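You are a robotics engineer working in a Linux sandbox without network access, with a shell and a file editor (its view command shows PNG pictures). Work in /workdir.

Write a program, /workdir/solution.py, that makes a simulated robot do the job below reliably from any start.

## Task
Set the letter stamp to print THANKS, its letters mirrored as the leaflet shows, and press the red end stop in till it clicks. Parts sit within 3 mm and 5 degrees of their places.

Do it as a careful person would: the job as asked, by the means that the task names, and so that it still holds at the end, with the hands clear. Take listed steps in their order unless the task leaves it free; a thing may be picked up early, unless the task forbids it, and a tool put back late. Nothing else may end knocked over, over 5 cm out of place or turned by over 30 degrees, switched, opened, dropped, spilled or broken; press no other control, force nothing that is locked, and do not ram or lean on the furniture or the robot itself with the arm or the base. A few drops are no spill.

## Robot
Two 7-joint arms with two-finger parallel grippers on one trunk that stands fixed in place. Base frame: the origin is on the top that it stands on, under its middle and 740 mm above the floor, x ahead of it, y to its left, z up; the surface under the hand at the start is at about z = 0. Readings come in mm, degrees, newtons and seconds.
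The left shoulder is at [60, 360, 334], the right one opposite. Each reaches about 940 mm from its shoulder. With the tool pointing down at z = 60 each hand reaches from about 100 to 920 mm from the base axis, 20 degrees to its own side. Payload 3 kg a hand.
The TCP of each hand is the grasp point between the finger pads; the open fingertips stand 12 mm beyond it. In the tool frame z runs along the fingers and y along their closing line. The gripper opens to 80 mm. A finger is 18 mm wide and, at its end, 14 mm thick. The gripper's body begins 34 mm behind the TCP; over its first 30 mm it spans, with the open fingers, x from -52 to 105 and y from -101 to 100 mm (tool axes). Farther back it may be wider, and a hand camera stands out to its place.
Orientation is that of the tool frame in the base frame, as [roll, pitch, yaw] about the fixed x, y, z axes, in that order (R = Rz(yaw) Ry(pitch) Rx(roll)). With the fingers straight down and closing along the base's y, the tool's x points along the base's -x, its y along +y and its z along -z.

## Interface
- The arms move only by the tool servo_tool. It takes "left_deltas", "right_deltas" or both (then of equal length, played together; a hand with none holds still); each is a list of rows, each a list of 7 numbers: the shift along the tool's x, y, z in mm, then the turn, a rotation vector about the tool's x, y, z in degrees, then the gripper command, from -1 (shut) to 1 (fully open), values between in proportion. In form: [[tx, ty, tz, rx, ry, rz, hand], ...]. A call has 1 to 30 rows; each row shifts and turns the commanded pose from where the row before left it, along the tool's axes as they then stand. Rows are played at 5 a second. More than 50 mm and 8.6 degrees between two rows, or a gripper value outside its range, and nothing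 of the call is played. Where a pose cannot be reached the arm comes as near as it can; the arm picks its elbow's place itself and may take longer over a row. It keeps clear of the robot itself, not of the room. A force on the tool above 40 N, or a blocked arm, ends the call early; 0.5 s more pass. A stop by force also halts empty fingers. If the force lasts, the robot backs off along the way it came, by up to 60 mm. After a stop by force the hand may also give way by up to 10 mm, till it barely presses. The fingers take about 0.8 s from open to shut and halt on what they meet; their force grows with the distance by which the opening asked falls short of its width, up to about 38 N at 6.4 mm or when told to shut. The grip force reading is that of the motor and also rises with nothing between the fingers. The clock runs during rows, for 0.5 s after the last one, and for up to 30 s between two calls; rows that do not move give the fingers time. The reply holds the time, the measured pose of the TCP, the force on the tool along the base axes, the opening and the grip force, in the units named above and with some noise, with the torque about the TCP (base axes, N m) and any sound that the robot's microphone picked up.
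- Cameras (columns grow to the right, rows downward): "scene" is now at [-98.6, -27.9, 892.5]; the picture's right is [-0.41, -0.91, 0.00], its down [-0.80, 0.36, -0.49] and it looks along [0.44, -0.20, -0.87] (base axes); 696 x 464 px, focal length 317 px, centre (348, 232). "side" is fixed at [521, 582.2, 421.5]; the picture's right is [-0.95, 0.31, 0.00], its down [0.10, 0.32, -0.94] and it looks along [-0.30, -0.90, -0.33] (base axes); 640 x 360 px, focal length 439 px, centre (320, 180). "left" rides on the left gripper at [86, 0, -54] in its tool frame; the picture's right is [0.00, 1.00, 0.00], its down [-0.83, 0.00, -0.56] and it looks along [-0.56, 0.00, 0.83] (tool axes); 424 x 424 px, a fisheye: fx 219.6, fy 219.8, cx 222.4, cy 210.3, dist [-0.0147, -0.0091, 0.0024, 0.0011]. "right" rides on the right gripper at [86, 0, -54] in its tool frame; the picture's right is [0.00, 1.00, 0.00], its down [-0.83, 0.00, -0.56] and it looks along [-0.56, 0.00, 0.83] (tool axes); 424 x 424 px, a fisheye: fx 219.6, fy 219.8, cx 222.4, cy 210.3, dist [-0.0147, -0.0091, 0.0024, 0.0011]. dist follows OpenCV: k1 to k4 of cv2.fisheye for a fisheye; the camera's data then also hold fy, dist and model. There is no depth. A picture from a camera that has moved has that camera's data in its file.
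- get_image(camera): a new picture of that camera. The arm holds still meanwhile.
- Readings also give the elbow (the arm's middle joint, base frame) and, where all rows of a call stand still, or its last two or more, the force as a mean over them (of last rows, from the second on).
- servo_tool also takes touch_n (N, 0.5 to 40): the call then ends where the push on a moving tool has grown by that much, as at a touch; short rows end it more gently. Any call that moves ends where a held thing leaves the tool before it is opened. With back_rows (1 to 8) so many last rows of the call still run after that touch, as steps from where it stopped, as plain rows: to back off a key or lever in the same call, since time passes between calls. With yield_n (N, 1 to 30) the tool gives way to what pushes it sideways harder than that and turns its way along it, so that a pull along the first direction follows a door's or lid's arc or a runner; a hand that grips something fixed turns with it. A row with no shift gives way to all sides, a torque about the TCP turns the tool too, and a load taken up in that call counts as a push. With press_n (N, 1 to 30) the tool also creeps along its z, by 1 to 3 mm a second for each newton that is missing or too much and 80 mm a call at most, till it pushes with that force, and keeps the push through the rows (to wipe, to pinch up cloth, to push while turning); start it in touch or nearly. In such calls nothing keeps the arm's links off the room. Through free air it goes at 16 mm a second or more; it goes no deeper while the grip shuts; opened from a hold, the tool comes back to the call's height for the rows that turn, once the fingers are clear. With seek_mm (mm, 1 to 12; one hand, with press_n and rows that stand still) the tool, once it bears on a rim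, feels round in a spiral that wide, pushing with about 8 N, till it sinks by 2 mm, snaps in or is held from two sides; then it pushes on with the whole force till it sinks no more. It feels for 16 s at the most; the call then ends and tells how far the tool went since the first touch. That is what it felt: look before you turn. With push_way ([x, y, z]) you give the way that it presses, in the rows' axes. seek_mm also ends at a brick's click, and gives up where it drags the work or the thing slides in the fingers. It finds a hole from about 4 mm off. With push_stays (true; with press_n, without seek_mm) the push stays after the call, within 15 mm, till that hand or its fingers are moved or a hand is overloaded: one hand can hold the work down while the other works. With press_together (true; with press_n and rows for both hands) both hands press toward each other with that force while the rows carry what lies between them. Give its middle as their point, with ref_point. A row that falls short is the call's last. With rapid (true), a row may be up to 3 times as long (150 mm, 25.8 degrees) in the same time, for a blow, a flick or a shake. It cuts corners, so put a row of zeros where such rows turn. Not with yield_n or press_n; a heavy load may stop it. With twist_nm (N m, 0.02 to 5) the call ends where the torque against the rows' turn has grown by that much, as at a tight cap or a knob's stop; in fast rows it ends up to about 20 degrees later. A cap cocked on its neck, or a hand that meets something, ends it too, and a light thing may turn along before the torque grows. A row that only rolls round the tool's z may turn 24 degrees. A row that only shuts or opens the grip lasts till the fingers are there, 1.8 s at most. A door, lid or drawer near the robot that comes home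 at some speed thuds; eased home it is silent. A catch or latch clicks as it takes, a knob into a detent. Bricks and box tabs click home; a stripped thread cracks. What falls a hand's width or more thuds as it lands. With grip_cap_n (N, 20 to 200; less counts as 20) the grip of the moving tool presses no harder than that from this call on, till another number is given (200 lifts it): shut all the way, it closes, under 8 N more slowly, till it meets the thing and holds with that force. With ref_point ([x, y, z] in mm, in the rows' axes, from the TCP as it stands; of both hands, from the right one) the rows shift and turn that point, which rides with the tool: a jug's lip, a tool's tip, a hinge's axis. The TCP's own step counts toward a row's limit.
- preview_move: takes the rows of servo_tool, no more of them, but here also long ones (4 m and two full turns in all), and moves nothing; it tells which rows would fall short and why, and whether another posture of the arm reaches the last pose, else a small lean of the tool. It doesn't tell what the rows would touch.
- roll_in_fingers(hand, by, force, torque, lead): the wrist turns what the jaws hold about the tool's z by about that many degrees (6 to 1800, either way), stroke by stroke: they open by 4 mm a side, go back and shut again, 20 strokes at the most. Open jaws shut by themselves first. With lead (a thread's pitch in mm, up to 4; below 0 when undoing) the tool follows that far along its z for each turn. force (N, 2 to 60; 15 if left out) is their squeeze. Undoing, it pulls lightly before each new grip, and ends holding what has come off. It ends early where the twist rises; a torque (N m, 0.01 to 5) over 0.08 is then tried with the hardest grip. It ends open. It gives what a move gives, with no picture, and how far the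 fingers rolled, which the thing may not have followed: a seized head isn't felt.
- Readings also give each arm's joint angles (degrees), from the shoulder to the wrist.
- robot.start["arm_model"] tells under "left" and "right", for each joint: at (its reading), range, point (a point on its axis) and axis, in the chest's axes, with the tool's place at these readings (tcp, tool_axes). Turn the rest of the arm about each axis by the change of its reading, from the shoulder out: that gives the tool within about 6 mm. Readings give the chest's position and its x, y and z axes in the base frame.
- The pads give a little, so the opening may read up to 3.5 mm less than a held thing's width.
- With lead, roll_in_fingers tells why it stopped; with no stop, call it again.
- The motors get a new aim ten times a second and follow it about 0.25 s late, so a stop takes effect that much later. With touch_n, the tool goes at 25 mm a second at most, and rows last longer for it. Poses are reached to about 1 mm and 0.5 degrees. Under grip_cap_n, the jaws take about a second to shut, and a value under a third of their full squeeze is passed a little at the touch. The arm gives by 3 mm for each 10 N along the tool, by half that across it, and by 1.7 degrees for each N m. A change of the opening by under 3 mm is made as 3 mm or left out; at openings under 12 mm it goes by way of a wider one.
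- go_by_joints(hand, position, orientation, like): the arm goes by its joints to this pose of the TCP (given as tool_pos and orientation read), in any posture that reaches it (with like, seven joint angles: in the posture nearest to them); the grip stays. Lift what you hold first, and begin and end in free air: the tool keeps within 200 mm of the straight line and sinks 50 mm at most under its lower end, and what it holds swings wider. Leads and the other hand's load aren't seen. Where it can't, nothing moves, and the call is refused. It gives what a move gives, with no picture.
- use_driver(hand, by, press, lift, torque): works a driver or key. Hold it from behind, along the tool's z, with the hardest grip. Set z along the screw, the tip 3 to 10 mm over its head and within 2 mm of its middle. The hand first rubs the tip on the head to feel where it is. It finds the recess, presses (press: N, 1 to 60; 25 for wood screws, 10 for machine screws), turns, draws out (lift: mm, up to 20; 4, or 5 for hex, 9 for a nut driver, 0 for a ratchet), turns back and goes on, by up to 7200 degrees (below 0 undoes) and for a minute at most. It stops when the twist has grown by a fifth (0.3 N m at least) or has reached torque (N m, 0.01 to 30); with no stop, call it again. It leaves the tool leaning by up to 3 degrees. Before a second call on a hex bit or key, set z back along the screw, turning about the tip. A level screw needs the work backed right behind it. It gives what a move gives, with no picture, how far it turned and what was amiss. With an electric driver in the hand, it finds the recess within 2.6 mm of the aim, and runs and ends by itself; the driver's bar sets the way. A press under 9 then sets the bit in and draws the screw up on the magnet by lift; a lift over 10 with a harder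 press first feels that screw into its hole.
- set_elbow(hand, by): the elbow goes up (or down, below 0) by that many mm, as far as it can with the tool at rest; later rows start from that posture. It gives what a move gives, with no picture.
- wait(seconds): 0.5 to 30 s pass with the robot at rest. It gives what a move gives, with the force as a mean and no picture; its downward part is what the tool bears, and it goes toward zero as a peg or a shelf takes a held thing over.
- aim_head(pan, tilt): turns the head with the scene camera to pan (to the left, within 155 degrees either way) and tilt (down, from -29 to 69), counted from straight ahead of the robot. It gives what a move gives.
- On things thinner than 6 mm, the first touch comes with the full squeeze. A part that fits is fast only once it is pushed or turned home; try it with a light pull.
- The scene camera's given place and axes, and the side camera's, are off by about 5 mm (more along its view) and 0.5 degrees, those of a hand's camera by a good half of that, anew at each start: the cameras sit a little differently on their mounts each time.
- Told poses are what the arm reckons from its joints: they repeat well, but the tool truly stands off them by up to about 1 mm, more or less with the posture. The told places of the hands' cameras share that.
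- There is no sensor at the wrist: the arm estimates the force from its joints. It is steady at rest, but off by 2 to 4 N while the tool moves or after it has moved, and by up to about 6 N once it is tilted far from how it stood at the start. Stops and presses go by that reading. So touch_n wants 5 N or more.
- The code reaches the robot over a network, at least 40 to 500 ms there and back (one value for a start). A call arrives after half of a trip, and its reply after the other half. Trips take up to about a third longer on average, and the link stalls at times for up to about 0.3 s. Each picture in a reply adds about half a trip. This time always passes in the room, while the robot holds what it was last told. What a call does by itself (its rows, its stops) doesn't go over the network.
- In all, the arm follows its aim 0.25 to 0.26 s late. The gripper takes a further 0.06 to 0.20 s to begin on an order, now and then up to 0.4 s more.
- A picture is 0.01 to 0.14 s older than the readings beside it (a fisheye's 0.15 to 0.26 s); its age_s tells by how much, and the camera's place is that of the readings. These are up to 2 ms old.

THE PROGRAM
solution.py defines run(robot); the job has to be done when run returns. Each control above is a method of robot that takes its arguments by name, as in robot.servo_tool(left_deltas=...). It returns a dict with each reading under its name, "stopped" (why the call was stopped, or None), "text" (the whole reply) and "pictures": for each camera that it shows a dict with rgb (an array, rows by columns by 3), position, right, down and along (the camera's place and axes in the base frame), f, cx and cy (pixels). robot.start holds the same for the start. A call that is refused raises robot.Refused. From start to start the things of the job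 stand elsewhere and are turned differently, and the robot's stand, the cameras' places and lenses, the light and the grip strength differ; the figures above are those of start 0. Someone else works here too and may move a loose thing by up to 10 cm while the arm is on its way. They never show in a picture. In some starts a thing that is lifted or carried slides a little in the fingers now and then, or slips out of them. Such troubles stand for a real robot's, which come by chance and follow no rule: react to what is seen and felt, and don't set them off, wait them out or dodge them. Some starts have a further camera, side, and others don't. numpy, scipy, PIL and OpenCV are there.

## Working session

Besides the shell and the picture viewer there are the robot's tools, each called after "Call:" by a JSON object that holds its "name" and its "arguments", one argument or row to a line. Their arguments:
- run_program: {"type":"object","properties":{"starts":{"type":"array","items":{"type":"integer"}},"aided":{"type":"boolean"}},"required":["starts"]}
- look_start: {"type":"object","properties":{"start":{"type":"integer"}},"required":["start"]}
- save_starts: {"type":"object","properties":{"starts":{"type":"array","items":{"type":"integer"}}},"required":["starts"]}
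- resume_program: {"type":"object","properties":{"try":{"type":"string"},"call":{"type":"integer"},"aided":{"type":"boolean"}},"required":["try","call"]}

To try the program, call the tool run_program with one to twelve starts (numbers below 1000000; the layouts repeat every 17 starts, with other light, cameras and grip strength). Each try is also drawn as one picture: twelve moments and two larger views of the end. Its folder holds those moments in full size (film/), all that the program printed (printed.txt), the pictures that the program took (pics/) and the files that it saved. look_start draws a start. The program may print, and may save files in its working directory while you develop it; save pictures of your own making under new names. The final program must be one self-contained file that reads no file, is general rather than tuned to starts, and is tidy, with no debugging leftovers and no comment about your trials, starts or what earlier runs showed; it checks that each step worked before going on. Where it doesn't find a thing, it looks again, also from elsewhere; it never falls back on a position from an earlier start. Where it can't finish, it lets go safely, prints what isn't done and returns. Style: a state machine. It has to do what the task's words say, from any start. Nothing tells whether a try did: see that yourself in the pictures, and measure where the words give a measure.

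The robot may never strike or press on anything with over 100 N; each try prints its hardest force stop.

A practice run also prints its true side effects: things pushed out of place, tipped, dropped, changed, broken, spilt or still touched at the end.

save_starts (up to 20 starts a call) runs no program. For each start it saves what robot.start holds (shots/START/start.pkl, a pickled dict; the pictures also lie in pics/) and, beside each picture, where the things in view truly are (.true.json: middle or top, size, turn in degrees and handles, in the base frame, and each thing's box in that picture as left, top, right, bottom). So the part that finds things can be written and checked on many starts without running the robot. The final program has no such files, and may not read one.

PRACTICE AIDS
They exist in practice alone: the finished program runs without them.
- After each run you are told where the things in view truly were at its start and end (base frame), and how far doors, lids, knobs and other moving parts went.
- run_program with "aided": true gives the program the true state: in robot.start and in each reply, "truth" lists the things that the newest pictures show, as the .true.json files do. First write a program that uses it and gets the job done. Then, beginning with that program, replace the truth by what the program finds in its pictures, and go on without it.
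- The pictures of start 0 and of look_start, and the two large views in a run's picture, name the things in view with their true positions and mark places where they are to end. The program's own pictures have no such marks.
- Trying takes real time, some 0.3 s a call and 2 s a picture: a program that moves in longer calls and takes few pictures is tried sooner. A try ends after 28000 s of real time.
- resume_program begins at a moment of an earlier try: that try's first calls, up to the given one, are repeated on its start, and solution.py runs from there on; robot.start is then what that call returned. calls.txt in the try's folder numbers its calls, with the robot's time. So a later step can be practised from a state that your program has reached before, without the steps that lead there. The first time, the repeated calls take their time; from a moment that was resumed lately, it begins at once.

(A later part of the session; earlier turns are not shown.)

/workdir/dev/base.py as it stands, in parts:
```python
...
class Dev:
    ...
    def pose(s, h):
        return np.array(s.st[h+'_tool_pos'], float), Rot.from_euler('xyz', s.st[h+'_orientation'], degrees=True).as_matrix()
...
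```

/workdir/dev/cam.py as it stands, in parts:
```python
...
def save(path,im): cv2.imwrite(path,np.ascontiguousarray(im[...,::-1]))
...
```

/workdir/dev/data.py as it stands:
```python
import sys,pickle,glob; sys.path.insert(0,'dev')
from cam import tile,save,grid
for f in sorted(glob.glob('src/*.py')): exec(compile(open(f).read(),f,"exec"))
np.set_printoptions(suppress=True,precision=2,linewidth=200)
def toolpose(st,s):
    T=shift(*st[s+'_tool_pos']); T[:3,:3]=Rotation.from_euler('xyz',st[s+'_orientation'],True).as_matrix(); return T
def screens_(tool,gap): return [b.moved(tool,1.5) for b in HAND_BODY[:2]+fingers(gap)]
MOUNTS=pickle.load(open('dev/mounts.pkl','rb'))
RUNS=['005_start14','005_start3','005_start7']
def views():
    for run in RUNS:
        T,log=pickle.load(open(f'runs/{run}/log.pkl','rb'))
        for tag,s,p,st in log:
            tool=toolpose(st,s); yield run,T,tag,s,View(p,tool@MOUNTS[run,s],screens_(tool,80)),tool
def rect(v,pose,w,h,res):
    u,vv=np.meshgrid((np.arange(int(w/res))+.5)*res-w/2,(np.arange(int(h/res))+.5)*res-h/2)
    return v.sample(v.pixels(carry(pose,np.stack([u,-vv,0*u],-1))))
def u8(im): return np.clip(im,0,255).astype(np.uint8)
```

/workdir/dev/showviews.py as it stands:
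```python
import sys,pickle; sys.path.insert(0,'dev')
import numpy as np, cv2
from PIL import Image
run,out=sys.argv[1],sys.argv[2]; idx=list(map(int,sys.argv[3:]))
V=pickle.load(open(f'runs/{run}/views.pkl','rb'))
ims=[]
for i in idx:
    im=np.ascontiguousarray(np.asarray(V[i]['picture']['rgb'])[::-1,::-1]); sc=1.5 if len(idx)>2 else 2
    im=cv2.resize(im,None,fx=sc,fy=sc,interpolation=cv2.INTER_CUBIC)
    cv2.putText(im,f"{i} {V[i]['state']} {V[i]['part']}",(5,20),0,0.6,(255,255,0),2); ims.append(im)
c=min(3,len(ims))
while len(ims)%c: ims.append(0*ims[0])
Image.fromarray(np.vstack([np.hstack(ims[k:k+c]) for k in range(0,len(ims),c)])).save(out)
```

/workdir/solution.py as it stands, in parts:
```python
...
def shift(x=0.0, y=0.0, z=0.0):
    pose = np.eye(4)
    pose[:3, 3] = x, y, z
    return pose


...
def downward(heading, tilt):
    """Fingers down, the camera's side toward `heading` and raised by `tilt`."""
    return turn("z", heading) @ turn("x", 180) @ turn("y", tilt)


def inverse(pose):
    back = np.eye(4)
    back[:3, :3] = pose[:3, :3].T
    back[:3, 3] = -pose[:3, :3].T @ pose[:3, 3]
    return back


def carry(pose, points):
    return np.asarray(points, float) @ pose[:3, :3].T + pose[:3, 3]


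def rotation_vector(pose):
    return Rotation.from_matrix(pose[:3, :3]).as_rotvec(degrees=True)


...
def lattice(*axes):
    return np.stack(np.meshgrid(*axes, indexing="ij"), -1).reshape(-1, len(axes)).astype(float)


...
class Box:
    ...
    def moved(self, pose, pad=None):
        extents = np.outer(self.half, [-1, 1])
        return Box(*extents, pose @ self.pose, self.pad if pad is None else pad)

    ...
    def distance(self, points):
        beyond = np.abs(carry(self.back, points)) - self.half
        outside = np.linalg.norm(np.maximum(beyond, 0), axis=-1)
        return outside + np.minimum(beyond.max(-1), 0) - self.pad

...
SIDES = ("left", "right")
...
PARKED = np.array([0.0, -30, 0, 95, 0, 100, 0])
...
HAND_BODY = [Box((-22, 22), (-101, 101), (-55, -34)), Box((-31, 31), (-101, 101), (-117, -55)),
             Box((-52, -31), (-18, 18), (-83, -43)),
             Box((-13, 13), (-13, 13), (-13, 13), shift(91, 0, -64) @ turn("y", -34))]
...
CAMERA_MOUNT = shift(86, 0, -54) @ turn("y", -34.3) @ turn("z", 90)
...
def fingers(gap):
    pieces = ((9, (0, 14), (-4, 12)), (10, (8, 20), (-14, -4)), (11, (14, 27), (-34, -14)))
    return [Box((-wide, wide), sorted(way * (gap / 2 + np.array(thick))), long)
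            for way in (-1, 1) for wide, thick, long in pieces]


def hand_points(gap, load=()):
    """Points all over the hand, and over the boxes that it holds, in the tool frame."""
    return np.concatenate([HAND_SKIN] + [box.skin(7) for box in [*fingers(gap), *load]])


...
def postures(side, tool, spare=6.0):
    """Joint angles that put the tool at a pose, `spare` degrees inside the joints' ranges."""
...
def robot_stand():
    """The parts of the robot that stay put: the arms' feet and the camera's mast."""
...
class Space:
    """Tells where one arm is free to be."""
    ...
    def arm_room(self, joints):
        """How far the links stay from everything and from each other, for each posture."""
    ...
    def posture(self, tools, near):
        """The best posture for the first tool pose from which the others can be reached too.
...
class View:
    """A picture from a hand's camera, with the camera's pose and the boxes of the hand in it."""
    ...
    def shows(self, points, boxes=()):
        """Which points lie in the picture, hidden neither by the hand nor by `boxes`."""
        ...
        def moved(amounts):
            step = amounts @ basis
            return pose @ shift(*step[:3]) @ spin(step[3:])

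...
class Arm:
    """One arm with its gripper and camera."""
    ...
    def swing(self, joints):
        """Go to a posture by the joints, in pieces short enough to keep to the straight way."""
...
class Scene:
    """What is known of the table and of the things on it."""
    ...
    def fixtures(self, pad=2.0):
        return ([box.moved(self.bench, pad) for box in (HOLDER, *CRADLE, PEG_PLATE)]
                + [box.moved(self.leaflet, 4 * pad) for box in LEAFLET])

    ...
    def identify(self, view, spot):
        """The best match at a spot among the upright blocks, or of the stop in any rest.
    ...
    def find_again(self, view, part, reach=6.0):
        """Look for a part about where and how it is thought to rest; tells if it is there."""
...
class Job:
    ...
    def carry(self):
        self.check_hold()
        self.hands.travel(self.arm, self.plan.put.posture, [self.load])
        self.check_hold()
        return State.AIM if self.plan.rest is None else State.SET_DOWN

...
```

```bash
cd /workdir && grep -n -B8 -A12 "SETBACK" runs/007_start106/trace.txt | cut -c1-200; echo =====;  grep -n -A200 "plan end stop" runs/007_start102/trace.txt | cut -c1-330 | head -130
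```

```text
36-GRIP cpu7
37-   #30 t48 l [  99.6 -160.1   71.5] rel[-112.9 -222.5   71.5] h3 t-12 gap37.2 F[-0.5 -0.4 -0.3] q[72, 24, 12, 132, 16, 27, -109]  
38-   #31 t50 l [  99.3 -159.7   26. ] rel[-113.3 -222.8   26. ] h3 t-12 gap37.2 F[-0.3 -0.5 -0.7] q[72, 31, 12, 130, 16, 22, -110]  
39-   #32 t52 l [  99.3 -159.7   26.2] rel[-113.3 -222.8   26.2] h3 t-12 gap25.2 F[-0.4 -0.6 -0.1] q[72, 31, 12, 130, 16, 22, -110]  
40-   #33 t54 l [  99.5 -159.4  127.1] rel[-113.6 -222.6  127.1] h3 t-12 gap25.2 F[ 0.1 -0.9 -1.6] q[72, 16, 12, 132, 16, 34, -108]  
41-CARRY cpu7
42-   REFUSED go_by_joints it found no way there; nothing moved
43-   #35 t62 l [ 137.2 -191.9  112.9] rel[ -80.9 -185.   112.9] h-3 t-12 gap25.2 F[ 0.   0.6 -1.1] q[68, 22, 11, 124, 13, 36, -115]  
44:  SETBACK the left arm fell short of its aim
45-RECOVER cpu8
46-CARRY cpu8
47-   #36 t64 l [ 180.7 -112.7  126.7] rel[-160.  -141.2  126.7] h0 t-12 gap25.2 F[-0.3 -0.9 -1.3] q[58, 13, 15, 137, 14, 35, -119]  
48-SET_DOWN cpu9
49-   #37 t66 l [ 180.7 -112.8   56.9] rel[-159.9 -141.2   56.9] h0 t-12 gap25.2 F[ 0.4 -0.5 -1.7] q[58, 23, 15, 136, 13, 26, -119]  
50-   #38 t69 l [ 180.7 -112.8   26.2] rel[-159.9 -141.2   26.2] h0 t-12 gap25.2 F[ 0.2 -0.1 -0.5] q[58, 28, 15, 135, 12, 22, -120]  
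51-   #39 t70 l [ 180.8 -112.9   26.1] rel[-159.8 -141.1   26.1] h0 t-12 gap37.2 F[-0.2 -0.4 -1.2] q[58, 28, 15, 135, 12, 22, -120]  
52-   #40 t73 l [ 180.8 -112.6  126.4] rel[-160.1 -141.1  126.4] h0 t-12 gap37.2 F[ 0.8 -0.3 -1.4] q[55, 13, 18, 137, 13, 35, -118]  
53-CHOOSE cpu9
54-  plan T left slot tilt 0 [ 181.9 -112.7   12. ] 0 up [-0.  0.  1.] -> [ 322.8 -337.    89. ] 0
55-APPROACH cpu9
56-   #41 t74 l [ 181.1 -112.2  125.1] rel[-160.5 -140.7  125.1] h-0 t-0 gap37.2 F[ 0.  -1.4 -1.1] q[54, 12, 20, 140, -8, 29, -99]  
=====
320:  plan end stop left slot tilt -28 [393.6  52.5   8. ] -78 up [-1.  0.  0.] -> [325.  -96.1  84.9] 62
321-APPROACH cpu20
322-   #195 t307 l [395.9  43.7 116.6] rel[-216.6   71.   116.6] h-78 t-28 gap37.2 F[0.5 1.1 1.2] q[7, 25, 42, 126, -32, 66, -187]  
323-   #196 t308 l [395.8  43.6 116.6] rel[-216.5   70.9  116.6] h-78 t-28 gap37.2 F[0.3 1.1 1. ] q[7, 25, 41, 126, -32, 66, -187]  
324-   look 28 (call 197)
325-GRIP cpu21
326-   #198 t310 l [397.2  44.1  61.8] rel[-217.    72.3   61.8] h-73 t-28 gap37.2 F[-0.3  2.4  1.3] q[10, 33, 37, 123, -36, 63, -180]  
327-   #199 t313 l [397.3  44.3  17. ] rel[-217.2   72.4   17. ] h-73 t-28 gap37.2 F[1.  1.5 0.7] q[12, 39, 34, 121, -40, 60, -178]  
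328-   #200 t314 l [397.3  44.3  17.1] rel[-217.2   72.4   17.1] h-73 t-28 gap25.1 F[1.  1.8 0.8] q[12, 39, 34, 121, -40, 60, -178]  
329-   #201 t317 l [396.7  44.3 116.9] rel[-217.2   71.8  116.9] h-73 t-28 gap25.1 F[0.4 1.4 1.7] q[7, 26, 42, 124, -30, 67, -184]  
330-CARRY cpu21
331-   #202 t320 l [288.4 -93.6 148.2] rel[-79.4 -36.6 148.2] h97 t-43 gap25.1 F[ 0.7  0.3 -1. ] q[5, 24, 45, 132, 51, 50, -89]  
332-   #203 t326 l [325.1 -96.  129.8] rel[-76.9   0.1 129.8] h-90 t62 gap25.1 F[ 1.6  2.1 -1.9] q[3, 24, 49, 139, 130, 32, 8]  
333-AIM cpu21
334-   #204 t327 l [325.2 -95.9 130.1] rel[-77.    0.2 130.1] h-90 t62 gap25.1 F[ 1.   1.9 -2.7] q[4, 23, 49, 139, 131, 32, 7]  
335-   look 29 (call 205)
336-    refine end stop 0.99->0.96
337-    refine end stop 0.99->0.99
338-    refine end stop 0.99->0.96
339-  hold change end stop [ 1.8 -0.1  0.5][  0.  -14.8  -0.1]
340-  holder [ 325.3 -170.5   -0.2] -89.89 share 0.90
341-  SETBACK the end stop has slid too far in the fingers
342-RECOVER cpu21
343-CARRY cpu21
344-   #206 t330 l [ 275.8 -105.   149.3] rel[-65.6 -49.4 149.3] h-149 t50 gap25.1 F[ 0.7  2.3 -1.2] q[3, 20, 53, 138, 72, 34, 28]  
345-   #207 t332 l [260.7 -92.5 153.4] rel[-78.1 -64.5 153.4] h178 t20 gap25.1 F[0.1 0.1 0.3] q[3, 17, 57, 138, 14, 34, 47]  
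346-   #208 t335 l [230.1 -97.6 114.2] rel[-73.  -95.1 114.2] h148 t0 gap25.1 F[ 1.1  0.2 -0.5] q[4, 28, 61, 138, -43, 34, 67]  
347-   #209 t337 l [ 200.5 -146.9  117.4] rel[ -23.8 -124.8  117.4] h120 t-28 gap25.1 F[ 0.8  1.2 -0.8] q[1, 42, 68, 137, -104, 36, 89]  
348-SET_DOWN cpu21
349-   #210 t339 l [ 201.  -146.3   46.5] rel[ -24.4 -124.3   46.5] h120 t-28 gap25.1 F[ 1.5  0.2 -0.6] q[8, 51, 58, 133, -118, 38, 96]  
350-   #211 t342 l [ 200.3 -146.5   17. ] rel[ -24.2 -125.    17. ] h120 t-28 gap25.1 F[0.3 1.7 0.6] q[11, 55, 55, 131, -122, 39, 99]  
351-   #212 t343 l [ 200.2 -146.4   16. ] rel[ -24.3 -125.1   16. ] h120 t-28 gap37.2 F[ 0.8  0.  -0.5] q[11, 55, 55, 131, -122, 39, 99]  
352-   #213 t345 l [ 200.4 -145.5  116. ] rel[ -25.2 -124.9  116. ] h120 t-28 gap37.2 F[ 1.2  1.9 -1.3] q[1, 42, 68, 137, -105, 35, 90]  
353-CHOOSE cpu21
354:  plan end stop left slot tilt -28 [ 204.9 -154.2    8. ] 55 up [-1. -0.  0.] -> [325.2 -93.6  84.9] 62
355-APPROACH cpu22
356-   #214 t347 l [ 200.  -146.8  117.1] rel[ -23.9 -125.3  117.1] h120 t-28 gap37.2 F[ 0.8  1.7 -0.8] q[1, 42, 68, 137, -105, 36, 90]  
357-   #215 t348 l [ 200.1 -146.8  117.1] rel[ -23.9 -125.2  117.1] h120 t-28 gap37.2 F[ 0.7  1.7 -0.9] q[1, 42, 68, 137, -105, 36, 90]  
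358-   look 30 (call 216)
359-GRIP cpu22
360-   #217 t350 l [ 203.6 -145.8   61.4] rel[ -24.9 -121.7   61.4] h118 t-28 gap37.2 F[ 1.   1.6 -0.5] q[6, 49, 60, 134, -116, 36, 93]  
361-   #218 t353 l [ 203.5 -146.4   16.8] rel[ -24.3 -121.8   16.8] h118 t-28 gap37.2 F[ 1.9  0.  -0.9] q[10, 55, 55, 131, -123, 38, 96]  
362-   #219 t354 l [ 203.4 -146.5   16.8] rel[ -24.2 -121.9   16.8] h118 t-28 gap25.4 F[ 1.7 -0.1 -0.7] q[10, 56, 55, 131, -123, 38, 96]  
363-   #220 t356 l [ 203.1 -145.7  116.1] rel[ -25.  -122.2  116.1] h118 t-28 gap25.4 F[ 0.9  0.8 -1.2] q[1, 42, 67, 137, -105, 34, 87]  
364-CARRY cpu22
365-   #221 t359 l [239.3 -98.9 117. ] rel[-71.7 -85.9 117. ] h147 t-2 gap25.4 F[ 1.1  0.1 -0.1] q[4, 27, 60, 138, -44, 33, 66]  
366-   #222 t361 l [269.9 -88.5 154.8] rel[-82.1 -55.2 154.8] h178 t17 gap25.4 F[ 1.2  0.7 -0.5] q[5, 15, 55, 138, 14, 34, 48]  
367-   #223 t364 l [278.3 -99.  146.7] rel[-71.5 -46.9 146.7] h-148 t48 gap25.4 F[ 1.2  1.5 -0.7] q[6, 18, 49, 139, 72, 35, 28]  
368-   #224 t366 l [324.8 -93.3 129.9] rel[-77.2  -0.4 129.9] h-90 t62 gap25.4 F[ 1.4  1.5 -2.9] q[8, 21, 44, 140, 130, 35, 10]  
369-AIM cpu23
370-   #225 t367 l [324.8 -93.4 130. ] rel[-77.1  -0.4 130. ] h-90 t62 gap25.4 F[ 1.5  1.6 -2.8] q[8, 21, 44, 140, 130, 35, 10]  
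371-   look 31 (call 226)
372-    refine end stop 0.99->0.97
373-    refine end stop 0.99->0.96
374-    refine end stop 0.99->0.97
375-  hold change end stop [ 0.3 -0.  -1.1][0.  0.4 0. ]
376-  holder [ 325.3 -169.8   -0.2] -89.92 share 0.91
377-LOWER cpu23
378-   #227 t369 l [324.9 -89.6 122. ] rel[-80.2  -0.3 122. ] h-90 t62 gap25.4 F[ 1.4  1.5 -1.6] q[8, 22, 43, 140, 130, 35, 8]  
379-   #228 t370 l [324.6 -89.5  99. ] rel[-80.3  -0.6  99. ] h-90 t62 gap25.4 F[ 1.8  1.  -1.5] q[9, 27, 41, 139, 131, 36, 4]  
380-   #229 t372 l [325.1 -92.6  99.4] rel[-77.2  -0.1  99.4] h-90 t62 gap25.4 F[ 1.2  2.5 -3.1] q[10, 27, 41, 138, 132, 36, 4]  
381-   #230 t374 l [325.2 -92.5  90.1] rel[-77.3   0.   90.1] h-90 t62 gap25.4 F[ 1.   1.5 -2.5] q[10, 28, 40, 138, 132, 36, 2]  
382-   #231 t375 l [325.2 -92.6  90. ] rel[-77.2   0.   90. ] h-90 t62 gap37.2 F[ 0.7  1.5 -2.2] q[10, 28, 40, 138, 132, 36, 2]  
383-   #232 t377 l [325.  -88.7 131.1] rel[-81.1  -0.2 131.1] h-90 t62 gap37.2 F[ 1.   1.3 -1.9] q[8, 20, 44, 141, 130, 35, 10]  
384-CHECK_ROW cpu23
385-   #233 t378 l [325.  -88.8 131.1] rel[-81.   -0.2 131.1] h-90 t62 gap37.2 F[ 0.8  1.4 -1.7] q[8, 20, 44, 141, 130, 35, 10]  
386-   look 32 (call 234)
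387-  holder [ 325.2 -169.7   -0.2] -89.87 share 0.93
388-  inslot end stop [0. 0. 0.][0. 0. 0.]
389-CHOOSE cpu23
390-PRESS cpu23
391-   #235 t381 l [302.5 -94.1 132.1] rel[-75.7 -22.5 132.1] h167 t22 gap37.2 F[ 2.6  0.2 -0.2] q[31, 15, 24, 136, 64, 34, -9]  
392-   #236 t383 l [325.4 -97.7 139.9] rel[-72.    0.3 139.9] h90 t0 gap37.2 F[-0.1  1.1 -0.4] q[56, 14, 4, 132, -2, 34, -29]  
393-   #237 t384 l [325.1 -97.7 139.8] rel[-72.    0.  139.8] h90 t-0 gap37.2 F[ 0.   1.3 -0.5] q[56, 14, 4, 132, -2, 34, -29]  
394-   look 33 (call 238)
395-  holder [ 325.4 -170.     0.3] -89.88 share 0.93
396-   #239 t386 l [325.1 -97.8 139.7] rel[-72.2  -0.2 139.7] h90 t-0 gap0.0 F[-0.1  1.3 -0.4] q[56, 14, 4, 132, -2, 34, -29]  
397-   #240 t388 l [325.3 -98.  114.3] rel[-72.    0.  114.3] h90 t-0 gap0.0 F[0.7 0.  0.6] q[56, 18, 4, 132, -2, 31, -28]  
398-   #241 t390 l [325.3 -98.3 109.5] rel[-71.7   0.  109.5] h90 t-0 gap0.0 F[0.9 0.2 0. ] q[56, 18, 4, 132, -2, 30, -28]  
399-   #242 t392 l [325.4 -98.1 105.7] rel[-71.9   0.1 105.7] h90 t-0 gap0.0 F[0.4 0.3 0.2] q[56, 19, 4, 132, -2, 30, -28]  
400-   #243 t394 l [325.3 -97.8 102.2] rel[-72.2   0.  102.2] h90 t-0 gap0.0 F[1.2 0.6 0.4] q[56, 19, 4, 132, -2, 29, -28]  
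401-   #244 t396 l [325.5 -98.  101.7] rel[-72.    0.2 101.7] h90 t-0 gap0.0 F[0.6 1.8 2. ] q[56, 20, 4, 132, -3, 29, -28]  
402-   #245 t397 l [325.8 -98.4 101.6] rel[-71.6   0.5 101.6] h90 t-0 gap0.0 F[-0.6  3.7  7. ] q[56, 20, 4, 131, -3, 29, -28]  
403-   #246 t399 l [325.7 -98.5 101.5] rel[-71.5   0.4 101.5] h90 t0 gap0.0 F[ 0.7  4.7 11.3] q[56, 20, 4, 132, -3, 29, -28]  
404-   #247 t400 l [325.7 -98.4 101.4] rel[-71.6   0.4 101.4] h90 t-0 gap0.0 F[-0.4  4.8 15.3] q[56, 20, 4, 132, -3, 29, -28]  
405-   #248 t402 l [325.3 -98.1 100.4] rel[-71.9   0.  100.4] h90 t-0 gap0.0 F[-1.8  6.1 18.3] q[56, 20, 4, 132, -3, 29, -28] heard: snap['heard'] 
406-   #249 t403 l [324.7 -97.2 140. ] rel[-72.8  -0.6 140. ] h90 t-0 gap0.0 F[1.1 1.7 0. ] q[55, 14, 5, 132, -2, 34, -28]  
407-INSPECT cpu23
408-   #250 t407 l [ 394.9 -169.8  165.5] rel[ -0.   69.5 165.5] h-180 t15 gap0.0 F[ 0.2  1.8 -1.1] q[49, 29, 6, 102, 11, 58, 49]  
409-   #251 t408 l [ 395.  -169.6  165.6] rel[ -0.2  69.6 165.6] h180 t15 gap0.0 F[-0.2  1.1 -0.6] q[49, 29, 6, 102, 11, 58, 49]  
410-   look 34 (call 252)
411-  holder [ 325.7 -172.8   -0.2] -89.86 share 0.99
412-    refine T 0.97->0.97
413-  inslot T [ 1.   0.1 -0.2][-0.   0.  -0.1]
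414-    refine H 0.98->0.98
415-  inslot H [ 1.1  0.  -0.6][ 0.1  0.2 -0.1]
416-    refine A 0.99->0.99
417-  inslot A [ 0.9  0.1 -0.1][-0.1 -0.1 -0. ]
418-    refine N 0.94->0.98
419-  inslot N [ 0.5  0.2 -0.4][-0.2  0.  -0.2]
420-    refine K 0.97->0.98
421-  inslot K [ 0.7  0.1 -0.2][-0.1  0.1  0. ]
422-    refine S 0.95->0.97
423-  inslot S [ 0.4  0.1 -0.1][-0.   0.1  0. ]
424-  inslot end stop [0. 0. 0.][0. 0. 0.]
425-WITHDRAW cpu24
426-RECOVER cpu24
427-   #253 t410 l [557.4  79.4 477.8] rel[-251.7  232.3  477.8] h178 t-0 gap0.0 F[0.2 0.4 0. ] q[30, 0, -3, 98, 6, 79, 24]  
428-   #254 t412 l [426.1 359.1 708.1] rel[-531.7  101.7  708.1] h-180 t-15 gap0.0 F[ 0.3  0.8 -0.1] q[0, -30, 0, 95, 0, 100, 0]  
```

```bash
cd /workdir && python3 dev/showviews.py 007_start112 /tmp/a.png 5 6 && python3 dev/showviews.py 007_start102 /tmp/b.png 28 29 31 && python3 dev/showviews.py 007_start103 /tmp/c.png 5 6 19 && python3 - <<'EOF'
from PIL import Image
ims=[Image.open(f'/tmp/{k}.png') for k in 'abc']
W=max(i.width for i in ims); H=sum(i.height for i in ims); o=Image.new('RGB',(W,H)); y=0
for i in ims: o.paste(i,(0,y)); y+=i.height
o.resize((W*3//4,H*3//4)).save('/tmp/a.png')
EOF
sed -n 41,60p runs/007_start103/trace.txt | cut -c1-250
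```

```text
CHOOSE cpu5
  plan T left slot tilt 0 [228.1 -47.6  12. ] -57 up [0. 0. 1.] -> [ 274.5 -287.8   89. ] 0
APPROACH cpu5
   #32 t46 l [228.  -46.6 125.2] rel[-176.1  -46.6  125.2] h123 t0 gap37.1 F[-1.1  1.2 -0.7] q[59, 5, 8, 149, -2, 26, 12]  
   #33 t47 l [228.  -46.6 125.2] rel[-176.1  -46.6  125.2] h123 t0 gap37.1 F[-1.   1.3 -0.7] q[59, 5, 8, 149, -2, 26, 12]  
   #34 t48 l [228.  -46.6 125.2] rel[-176.1  -46.6  125.2] h123 t0 gap37.1 F[-1.1  1.3 -0.9] q[59, 5, 8, 149, -2, 26, 12]  
   look 6 (call 35)
CHOOSE cpu5
  plan T left slot tilt 0 [260.9  41.6  12. ] -59 up [0. 0. 1.] -> [ 274.5 -287.8   89. ] 0
APPROACH cpu6
   #36 t51 l [261.   42.2 124.6] rel[-264.9  -13.6  124.6] h121 t-0 gap37.1 F[ 0.4 -0.7  0.2] q[42, -4, 16, 161, 2, 23, -3]  
   #37 t52 l [260.   42.4 124.6] rel[-265.1  -14.6  124.6] h121 t0 gap37.1 F[ 0.1 -0.6 -0.8] q[43, -4, 16, 161, 2, 23, -3]  
   look 7 (call 38)
GRIP cpu6
   #39 t54 l [259.9  42.3  70.1] rel[-265.   -14.7   70.1] h122 t0 gap37.1 F[1.1 1.1 0.3] q[43, 8, 13, 160, -9, 13, 6]  
   #40 t56 l [260.6  42.3  25. ] rel[-265.  -14.   25.] h122 t0 gap37.1 F[-0.4  2.3  1.8] q[49, 18, 4, 157, -17, 5, 13]  
   #41 t57 l [260.6  42.4  24.6] rel[-265.1  -14.    24.6] h122 t0 gap25.2 F[-0.6  2.   0.8] q[49, 18, 4, 157, -17, 5, 13]  
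   #42 t60 l [259.9  42.9 125.2] rel[-265.6  -14.7  125.2] h122 t0 gap25.2 F[ 0.2  1.1 -1. ] q[41, -4, 17, 161, 3, 23, -2]  
CARRY cpu6
   #43 t62 l [ 246.9 -141.   121.1] rel[-81.7 -27.7 121.1] h99 t4 gap25.2 F[2.4 0.4 1.3] q[39, 22, 30, 127, -17, 39, 1]  
```

View /tmp/a.png

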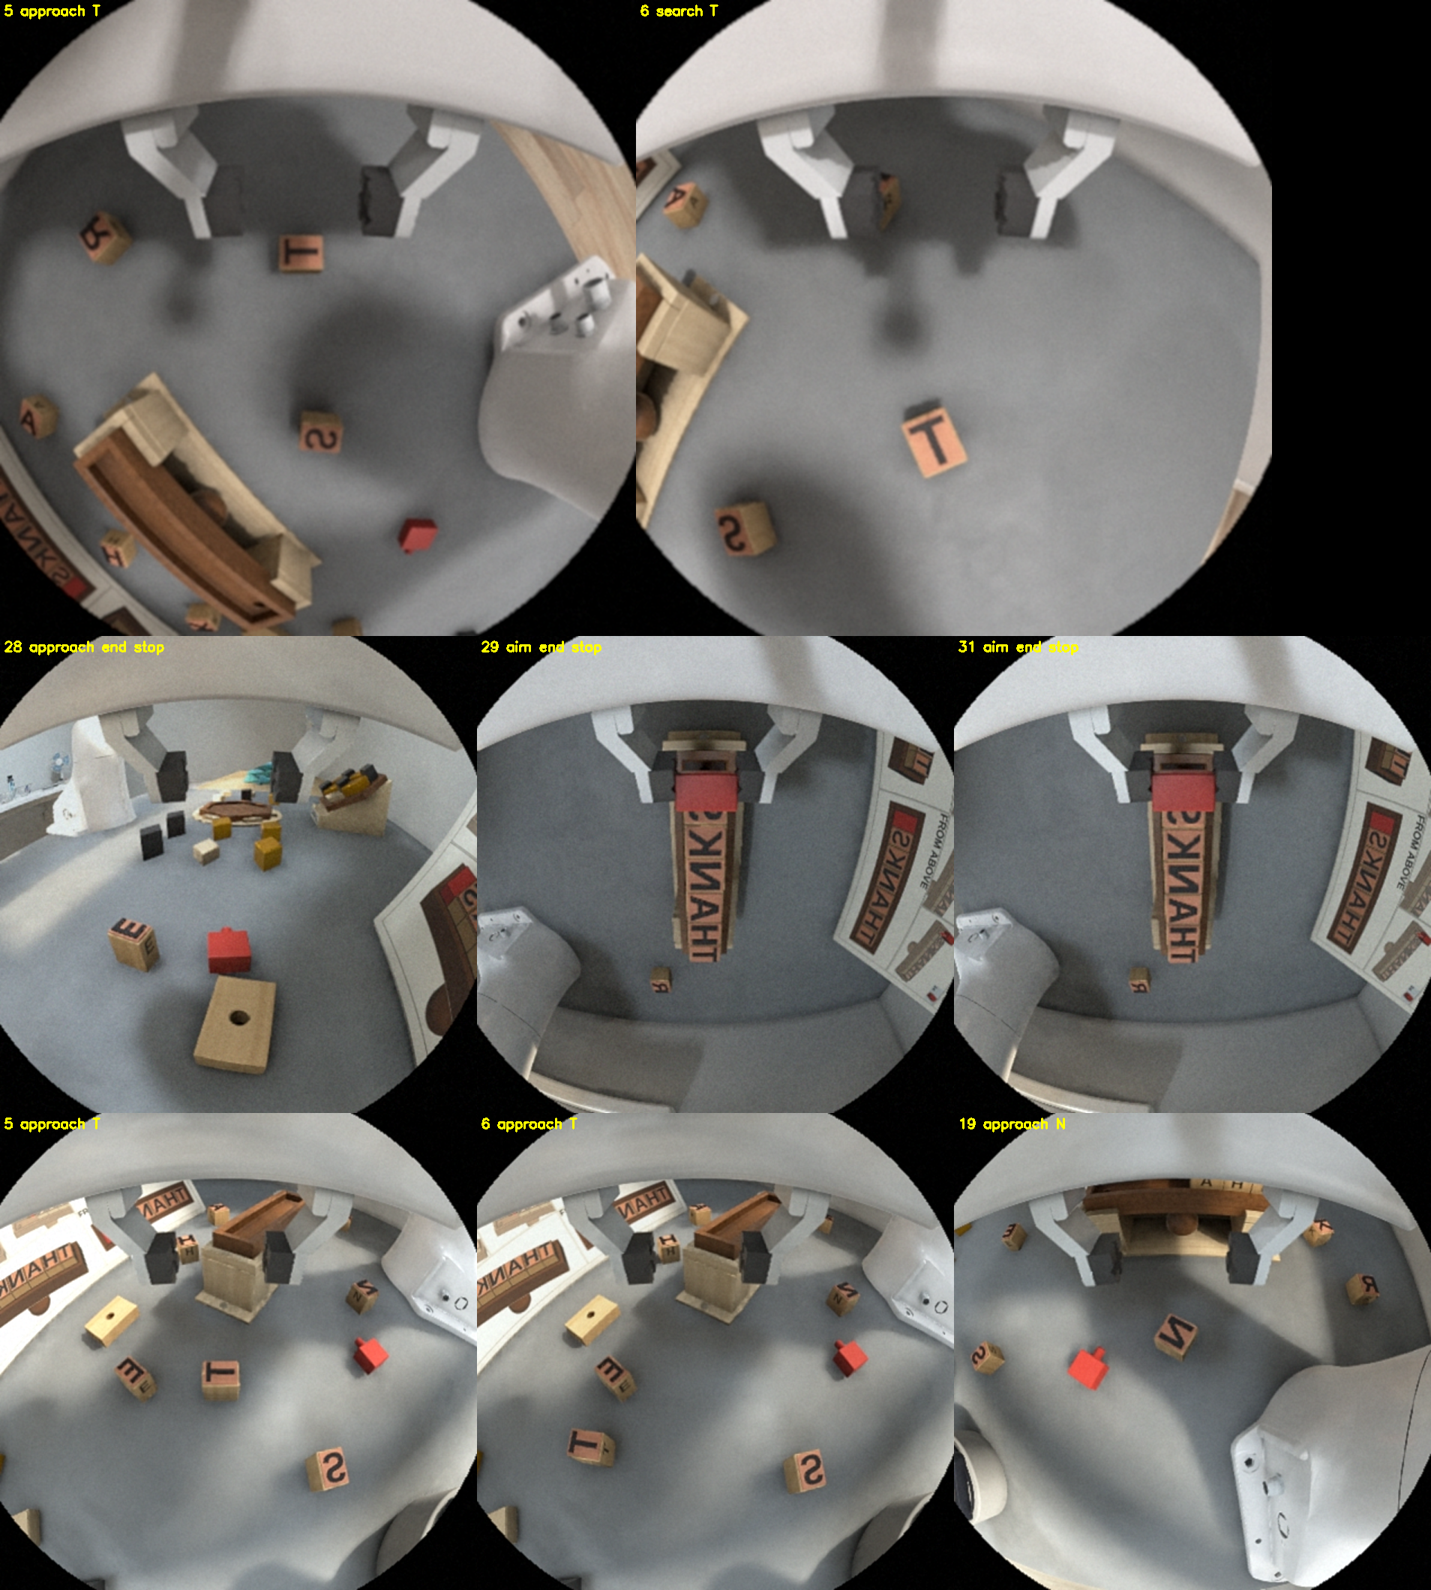

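```bash
cd /workdir && cat >> dev/data.py <<'EOF'
def load(run): return pickle.load(open(f'runs/{run}/views.pkl','rb'))
def view_of(d): return View(d['picture'],d['tool']@d['mount'],[b.moved(d['tool'],0.7) for b in HAND_BODY[:2]+fingers(d['gap']+2)])
def scene_from(d):
    sc=Scene(); sc.bench,sc.stamp,sc.leaflet=d['bench'],d['stamp'],d['leaflet']
    for n,p in d['poses'].items(): sc.parts[n].pose=p
    sc.row=[sc.parts[n] for n in d['row']]; sc.strays=list(d.get('strays',[])); return sc
def fmt(T): return f'{T[:3,3]}{rotation_vector(T)}'
EOF
cat > /tmp/t.py <<'EOF'
exec(open('dev/data.py').read())
V=load('007_start112'); d=V[5]; v=view_of(d); sc=scene_from(d); p=sc.parts['T']
print(fmt(inverse(CAMERA_MOUNT)@d['mount']), fmt(p.pose))
r0=refine
def refine(*a,**k):
    m=r0(*a,**k); print('refine',m.part.name,round(a[1].score,2),round(m.score,2),fmt(m.pose)); return m
print(sc.find_again(v,p)); print(v.shows(carry(p.pose,lattice((-10,0,10),(-13,0,13),[15])),sc.fixtures()))
print(sc.identify(v,p.pose[:3,3]).score)
EOF
python3 /tmp/t.py
cp solution.py /tmp/solution_keep.py
cat src/10* src/20* src/30* > solution.py; cat >> solution.py <<'EOF'
def run(robot):
    r=robot.preview_move(left_deltas=[[-34.2*k,0,94*k,0,0,0,0] for k in [0.1]*10])
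    print(r.keys()); print(r['text'])
    r=robot.servo_tool(left_deltas=[[-34.2*k,0,94*k,0,0,0,0] for k in [0.1]*4])
    print(r['text'])
EOF
```

```text
[0.39 3.08 1.04][-0.01  0.    0.05] [ 159.05 -575.8    12.  ][  -0.     -0.   -126.35]
refine T 0.82 0.84 [ 160.3  -574.99   12.  ][  -0.   -0. -126.]
False
[ True  True  True  True  True  True  True  True  True]
refine T 0.8 0.84 [ 160.31 -575.01   12.  ][  -0.     -0.   -126.01]
refine T 0.77 0.83 [ 160.3  -575.01   12.  ][  -0.    -0.  -125.8]
0.835122287273407
```

Call:
{"name": "resume_program", "arguments": {
  "try": "007_start103",
  "call": 135
}}

```text
start 103: the program ran to its end; ended at 224 s after 2 calls; force stops 0; side effects: none; picture: runs/008_start103/film.png
truly, at the start (base frame, mm): letter t block middle [228.0, -47.0, 15.0], turned -57.0 degrees; letter h block middle [364.0, -178.0, 15.0], turned 53.0 degrees; letter a block middle [393.0, -290.0, 15.0], turned 151.0 degrees; letter n block middle [151.0, -219.0, 15.0], turned 151.0 degrees; letter k block middle [288.0, -384.0, 15.0], turned 23.0 degrees; letter s block middle [129.0, -26.0, 15.0], turned 39.0 degrees; end stop middle [128.0, -147.0, 8.0], turned -29.0 degrees; stamp leaflet middle [537.0, -108.0, 133.0], turned -91.0 degrees; letter r block middle [215.0, -427.0, 15.0], turned -86.0 degrees; stamp holder middle [275.0, -222.0, 41.0], turned -90.0 degrees; letter e block middle [285.0, -12.0, 15.0], turned -96.0 degrees; gold diamond middle [360.0, 163.0, 13.0], turned -96.0 degrees; beige diamond middle [285.0, 163.0, 8.0], turned -83.0 degrees
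truly, at the end (base frame, mm): letter t block middle [275.0, -289.0, 79.0], turned -90.0 degrees; letter h block middle [275.0, -267.0, 79.0], turned 90.0 degrees; letter a block middle [275.0, -242.0, 79.0], turned -90.0 degrees; letter n block middle [151.0, -219.0, 15.0], turned 151.0 degrees; letter k block middle [288.0, -384.0, 15.0], turned 23.0 degrees; letter s block middle [129.0, -26.0, 15.0], turned 39.0 degrees; end stop middle [128.0, -147.0, 8.0], turned -29.0 degrees; stamp holder middle [275.0, -222.0, 41.0], turned -90.0 degrees; letter r block middle [215.0, -427.0, 15.0], turned -86.0 degrees; letter e block middle [285.0, -12.0, 15.0], turned -96.0 degrees; stamp leaflet middle [537.0, -108.0, 133.0], turned -91.0 degrees; black diamond middle [210.0, 163.0, 17.0], turned -88.0 degrees; beige diamond middle [285.0, 163.0, 8.0], turned -83.0 degrees; gold diamond middle [360.0, 163.0, 13.0], turned -96.0 degrees
dict_keys(['stopped', 'text', 'left hand would fall short', 'pictures'])
left hand would fall short: row 1, 2, 3, 4, 5, 6, 7, 8, 9, 10 (row 1: the arm would meet the robot's body; short by 10.0 mm and 0.0 degrees; no clear posture reaches the last pose from here; it does with the tool turned by [-14.0, 0.0, 5.0] degrees about the base axes)
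time: 224.1
left_tool_pos: [150.8, -219.9, 111.6]
left_orientation: [-179.9, -19.9, -178.9]
left_ft_force: [0.9, -0.4, -0.6]
left_moment: [0.12, 0.15, 0.13]
left_finger_gap: 40.1
left_grip_force: 0.0
left_joint angles: [31.1, 39.1, 47.6, 116.0, -12.9, 41.8, 84.1]
left_elbow: [236.3, 183.0, 544.1]
left hand out of reach, approached as far as the arm can: row 1 (row 1: the arm would meet the robot's body; short by 10.0 mm and 0.0 degrees)
right_tool_pos: [425.1, -359.9, 708.8]
right_orientation: [179.8, 15.1, 179.9]
right_ft_force: [-3.3, 0.1, 2.0]
right_moment: [0.06, -0.18, 0.07]
right_finger_gap: 37.1
right_grip_force: 0.1
right_joint angles: [-0.2, -30.1, 0.1, 95.1, 0.2, 99.9, 0.0]
right_elbow: [-27.0, -359.8, 649.2]
left joints allow a turn about the tool's z of: [0.0, -50.0]
chest position: [-0.1, 0.0, 333.9]
chest axes: [[1.0, 0.0, 0.0], [0.0, 1.0, 0.0], [0.0, 0.0, 1.0]]
head pan, tilt: [-21.6, 66.6]
```

```bash
cd /workdir && cat src/10* src/20* src/30* src/40* src/50* > solution.py; cat >> solution.py <<'EOF'
import pickle
def run(robot):
    readings=dict(robot.start); arms={s:Arm(robot,readings,s) for s in SIDES}
    rng=np.random.default_rng(1); out=[]
    home={'left':np.array([40.,10,10,120,0,50,40]),'right':np.array([10.,0,0,130,0,50,0])}
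    for side in SIDES:
        arm=arms[side]; o=arms[SIDES[side=='left']]
        if side=='right': o.swing(PARKED)
        T=shift(380,-100 if side=='left' else -300,300)@downward(180,0)
        q=Space(side,[],PARKED).posture([T],arm.joints)[0]; arm.swing(q)
        sp=Space(side,[],o.joints); pts=hand_points(40); n=0
        while n<450:
            t=shift(rng.uniform(20,330),rng.uniform(-640,450),rng.choice([rng.uniform(15,30),rng.uniform(30,200)]))@downward(rng.uniform(0,360),rng.uniform(-32,55))
            P=carry(t,pts); d=min(b.distance(P).min() for b in robot_stand())
            if not -5<d<85 or P[:,2].min()<2: continue
            Q=postures(side,t)
            if not len(Q) or sp.arm_room(Q).max()<-5: continue
            st=inverse(arm.tool)@t
            try: r=robot.preview_move(**{side+'_deltas':[[*map(float,[*st[:3,3],*rotation_vector(st)]),0]]})['text']
            except robot.Refused as e: r='REFUSED '+str(e)
            out.append((side,t,o.joints,r)); n+=1
    pickle.dump(out,open('previews.pkl','wb'))
EOF
```

```text
(no output)
```

Call:
{"name": "resume_program", "arguments": {
  "try": "007_start102",
  "call": 11
}}

```text
start 102: the program ran to its end; ended at 258 s after 906 calls; force stops 0; side effects: none; picture: runs/009_start102/film.png
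truly, at the start (base frame, mm): letter t block middle [189.0, -255.0, 15.0], turned -29.0 degrees; letter h block middle [254.0, -324.0, 15.0], turned -157.0 degrees; letter a block middle [427.0, -137.0, 15.0], turned -96.0 degrees; letter n block middle [414.0, -225.0, 15.0], turned 54.0 degrees; letter k block middle [340.0, -370.0, 15.0], turned 7.0 degrees; letter s block middle [410.0, -317.0, 15.0], turned 27.0 degrees; end stop middle [393.0, 58.0, 8.0], turned 105.0 degrees; stamp leaflet middle [605.0, -103.0, 133.0], turned -90.0 degrees; letter r block middle [265.0, -377.0, 15.0], turned -86.0 degrees; stamp holder middle [325.0, -172.0, 41.0], turned -90.0 degrees; letter e block middle [335.0, 38.0, 15.0], turned -96.0 degrees
truly, at the end (base frame, mm): letter t block middle [189.0, -255.0, 15.0], turned -29.0 degrees; letter h block middle [254.0, -324.0, 15.0], turned -157.0 degrees; letter a block middle [427.0, -137.0, 15.0], turned -96.0 degrees; letter n block middle [414.0, -225.0, 15.0], turned 54.0 degrees; letter k block middle [340.0, -370.0, 15.0], turned 7.0 degrees; letter s block middle [410.0, -317.0, 15.0], turned 27.0 degrees; end stop middle [393.0, 58.0, 8.0], turned 105.0 degrees; stamp holder middle [325.0, -172.0, 41.0], turned -90.0 degrees; letter r block middle [265.0, -377.0, 15.0], turned -86.0 degrees; stamp leaflet middle [605.0, -103.0, 133.0], turned -90.0 degrees; letter e block middle [335.0, 38.0, 15.0], turned -96.0 degrees
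```

```bash
cd /workdir && cat > /tmp/t.py <<'EOF'
exec(open('dev/data.py').read())
import re,collections
D=pickle.load(open('runs/009_start102/previews.pkl','rb'))
c=collections.Counter(re.sub(r'-?\d+\.\d+','N',r) for *_,r in D)
for k,v in c.most_common(): print(v,k[:330])
EOF
python3 /tmp/t.py
```

```text
477 every row is in reach
115 right hand would fall short: row 1 (row 1: the arm would meet the robot's body; short by N mm and N degrees; another posture of the arm reaches the last pose)
61 left hand would fall short: row 1 (row 1: the arm would meet the robot's body; short by N mm and N degrees; another posture of the arm reaches the last pose)
50 right hand would fall short: row 1 (row 1: the arm would meet the robot's body; short by N mm and N degrees; no clear posture reaches the last pose from here; it does with the tool turned by [N, N, N] degrees about the base axes)
36 left hand would fall short: row 1 (row 1: the arm would meet the robot's body; short by N mm and N degrees; no clear posture reaches the last pose from here; it does with the tool turned by [N, N, N] degrees about the base axes)
34 right hand would fall short: row 1 (row 1: joint 2, 4 at its end (1 is at the shoulder); short by N mm and N degrees; another posture of the arm reaches the last pose)
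27 left hand would fall short: row 1 (row 1: joint 4 at its end (1 is at the shoulder); short by N mm and N degrees; another posture of the arm reaches the last pose)
19 right hand would fall short: row 1 (row 1: joint 4 at its end (1 is at the shoulder); short by N mm and N degrees; another posture of the arm reaches the last pose)
10 left hand would fall short: row 1 (row 1: the arm would meet the other arm; short by N mm and N degrees; another posture of the arm reaches the last pose)
9 left hand would fall short: row 1 (row 1: the arm would meet the other arm; short by N mm and N degrees; no clear posture reaches the last pose from here; it does with the tool turned by [N, N, N] degrees about the base axes)
9 left hand would fall short: row 1 (row 1: joint 7 at its end (1 is at the shoulder); short by N mm and N degrees; another posture of the arm reaches the last pose)
9 left hand would fall short: row 1 (row 1: joint 4 at its end (1 is at the shoulder); short by N mm and N degrees; no clear posture reaches the last pose from here; it does with the tool turned by [N, N, N] degrees about the base axes)
6 right hand would fall short: row 1 (row 1: joint 2, 4 at its end (1 is at the shoulder); short by N mm and N degrees; no clear posture reaches the last pose from here; it does with the tool turned by [N, N, N] degrees about the base axes)
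6 right hand would fall short: row 1 (row 1: the arm would meet the robot's body; short by N mm and N degrees; no clear posture reaches the last pose from here)
6 right hand would fall short: row 1 (row 1: joint 7 at its end (1 is at the shoulder); short by N mm and N degrees; another posture of the arm reaches the last pose)
5 left hand would fall short: row 1 (row 1: joint 2, 4 at its end (1 is at the shoulder); short by N mm and N degrees; another posture of the arm reaches the last pose)
5 right hand would fall short: row 1 (row 1: the arm would meet the other arm; short by N mm and N degrees; another posture of the arm reaches the last pose)
2 left hand would fall short: row 1 (row 1: joint 1, 4 at its end (1 is at the shoulder); short by N mm and N degrees; no clear posture reaches the last pose from here; it does with the tool turned by [N, N, N] degrees about the base axes)
2 left hand would fall short: row 1 (row 1: joint 4, 7 at its end (1 is at the shoulder); short by N mm and N degrees; another posture of the arm reaches the last pose)
2 left hand would fall short: row 1 (row 1: joint 5, 7 at its end (1 is at the shoulder); short by N mm and N degrees; another posture of the arm reaches the last pose)
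2 right hand would fall short: row 1 (row 1: joint 4, 7 at its end (1 is at the shoulder); short by N mm and N degrees; another posture of the arm reaches the last pose)
1 left hand would fall short: row 1 (row 1: joint 4 at its end (1 is at the shoulder); short by N mm and N degrees; no clear posture reaches the last pose from here)
1 left hand would fall short: row 1 (row 1: joint 2, 4, 7 at its end (1 is at the shoulder); short by N mm and N degrees; no clear posture reaches the last pose from here; it does with the tool turned by [N, N, N] degrees about the base axes)
1 left hand would fall short: row 1 (row 1: joint 2, 7 at its end (1 is at the shoulder); short by N mm and N degrees; another posture of the arm reaches the last pose)
1 left hand would fall short: row 1 (row 1: the arm would meet the robot's body; short by N mm and N degrees; no clear posture reaches the last pose from here)
1 right hand would fall short: row 1 (row 1: joint 7 at its end (1 is at the shoulder); short by N mm and N degrees; no clear posture reaches the last pose from here; it does with the tool turned by [N, N, N] degrees about the base axes)
1 right hand would fall short: row 1 (row 1: joint 2, 4, 7 at its end (1 is at the shoulder); short by N mm and N degrees; another posture of the arm reaches the last pose)
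1 right hand would fall short: row 1 (row 1: joint 4 at its end (1 is at the shoulder); short by N mm and N degrees; no clear posture reaches the last pose from here; it does with the tool turned by [N, N, N] degrees about the base axes)
1 right hand would fall short: row 1 (row 1: the arm would meet the other arm; short by N mm and N degrees; no clear posture reaches the last pose from here; it does with the tool turned by [N, N, N] degrees about the base axes)
```

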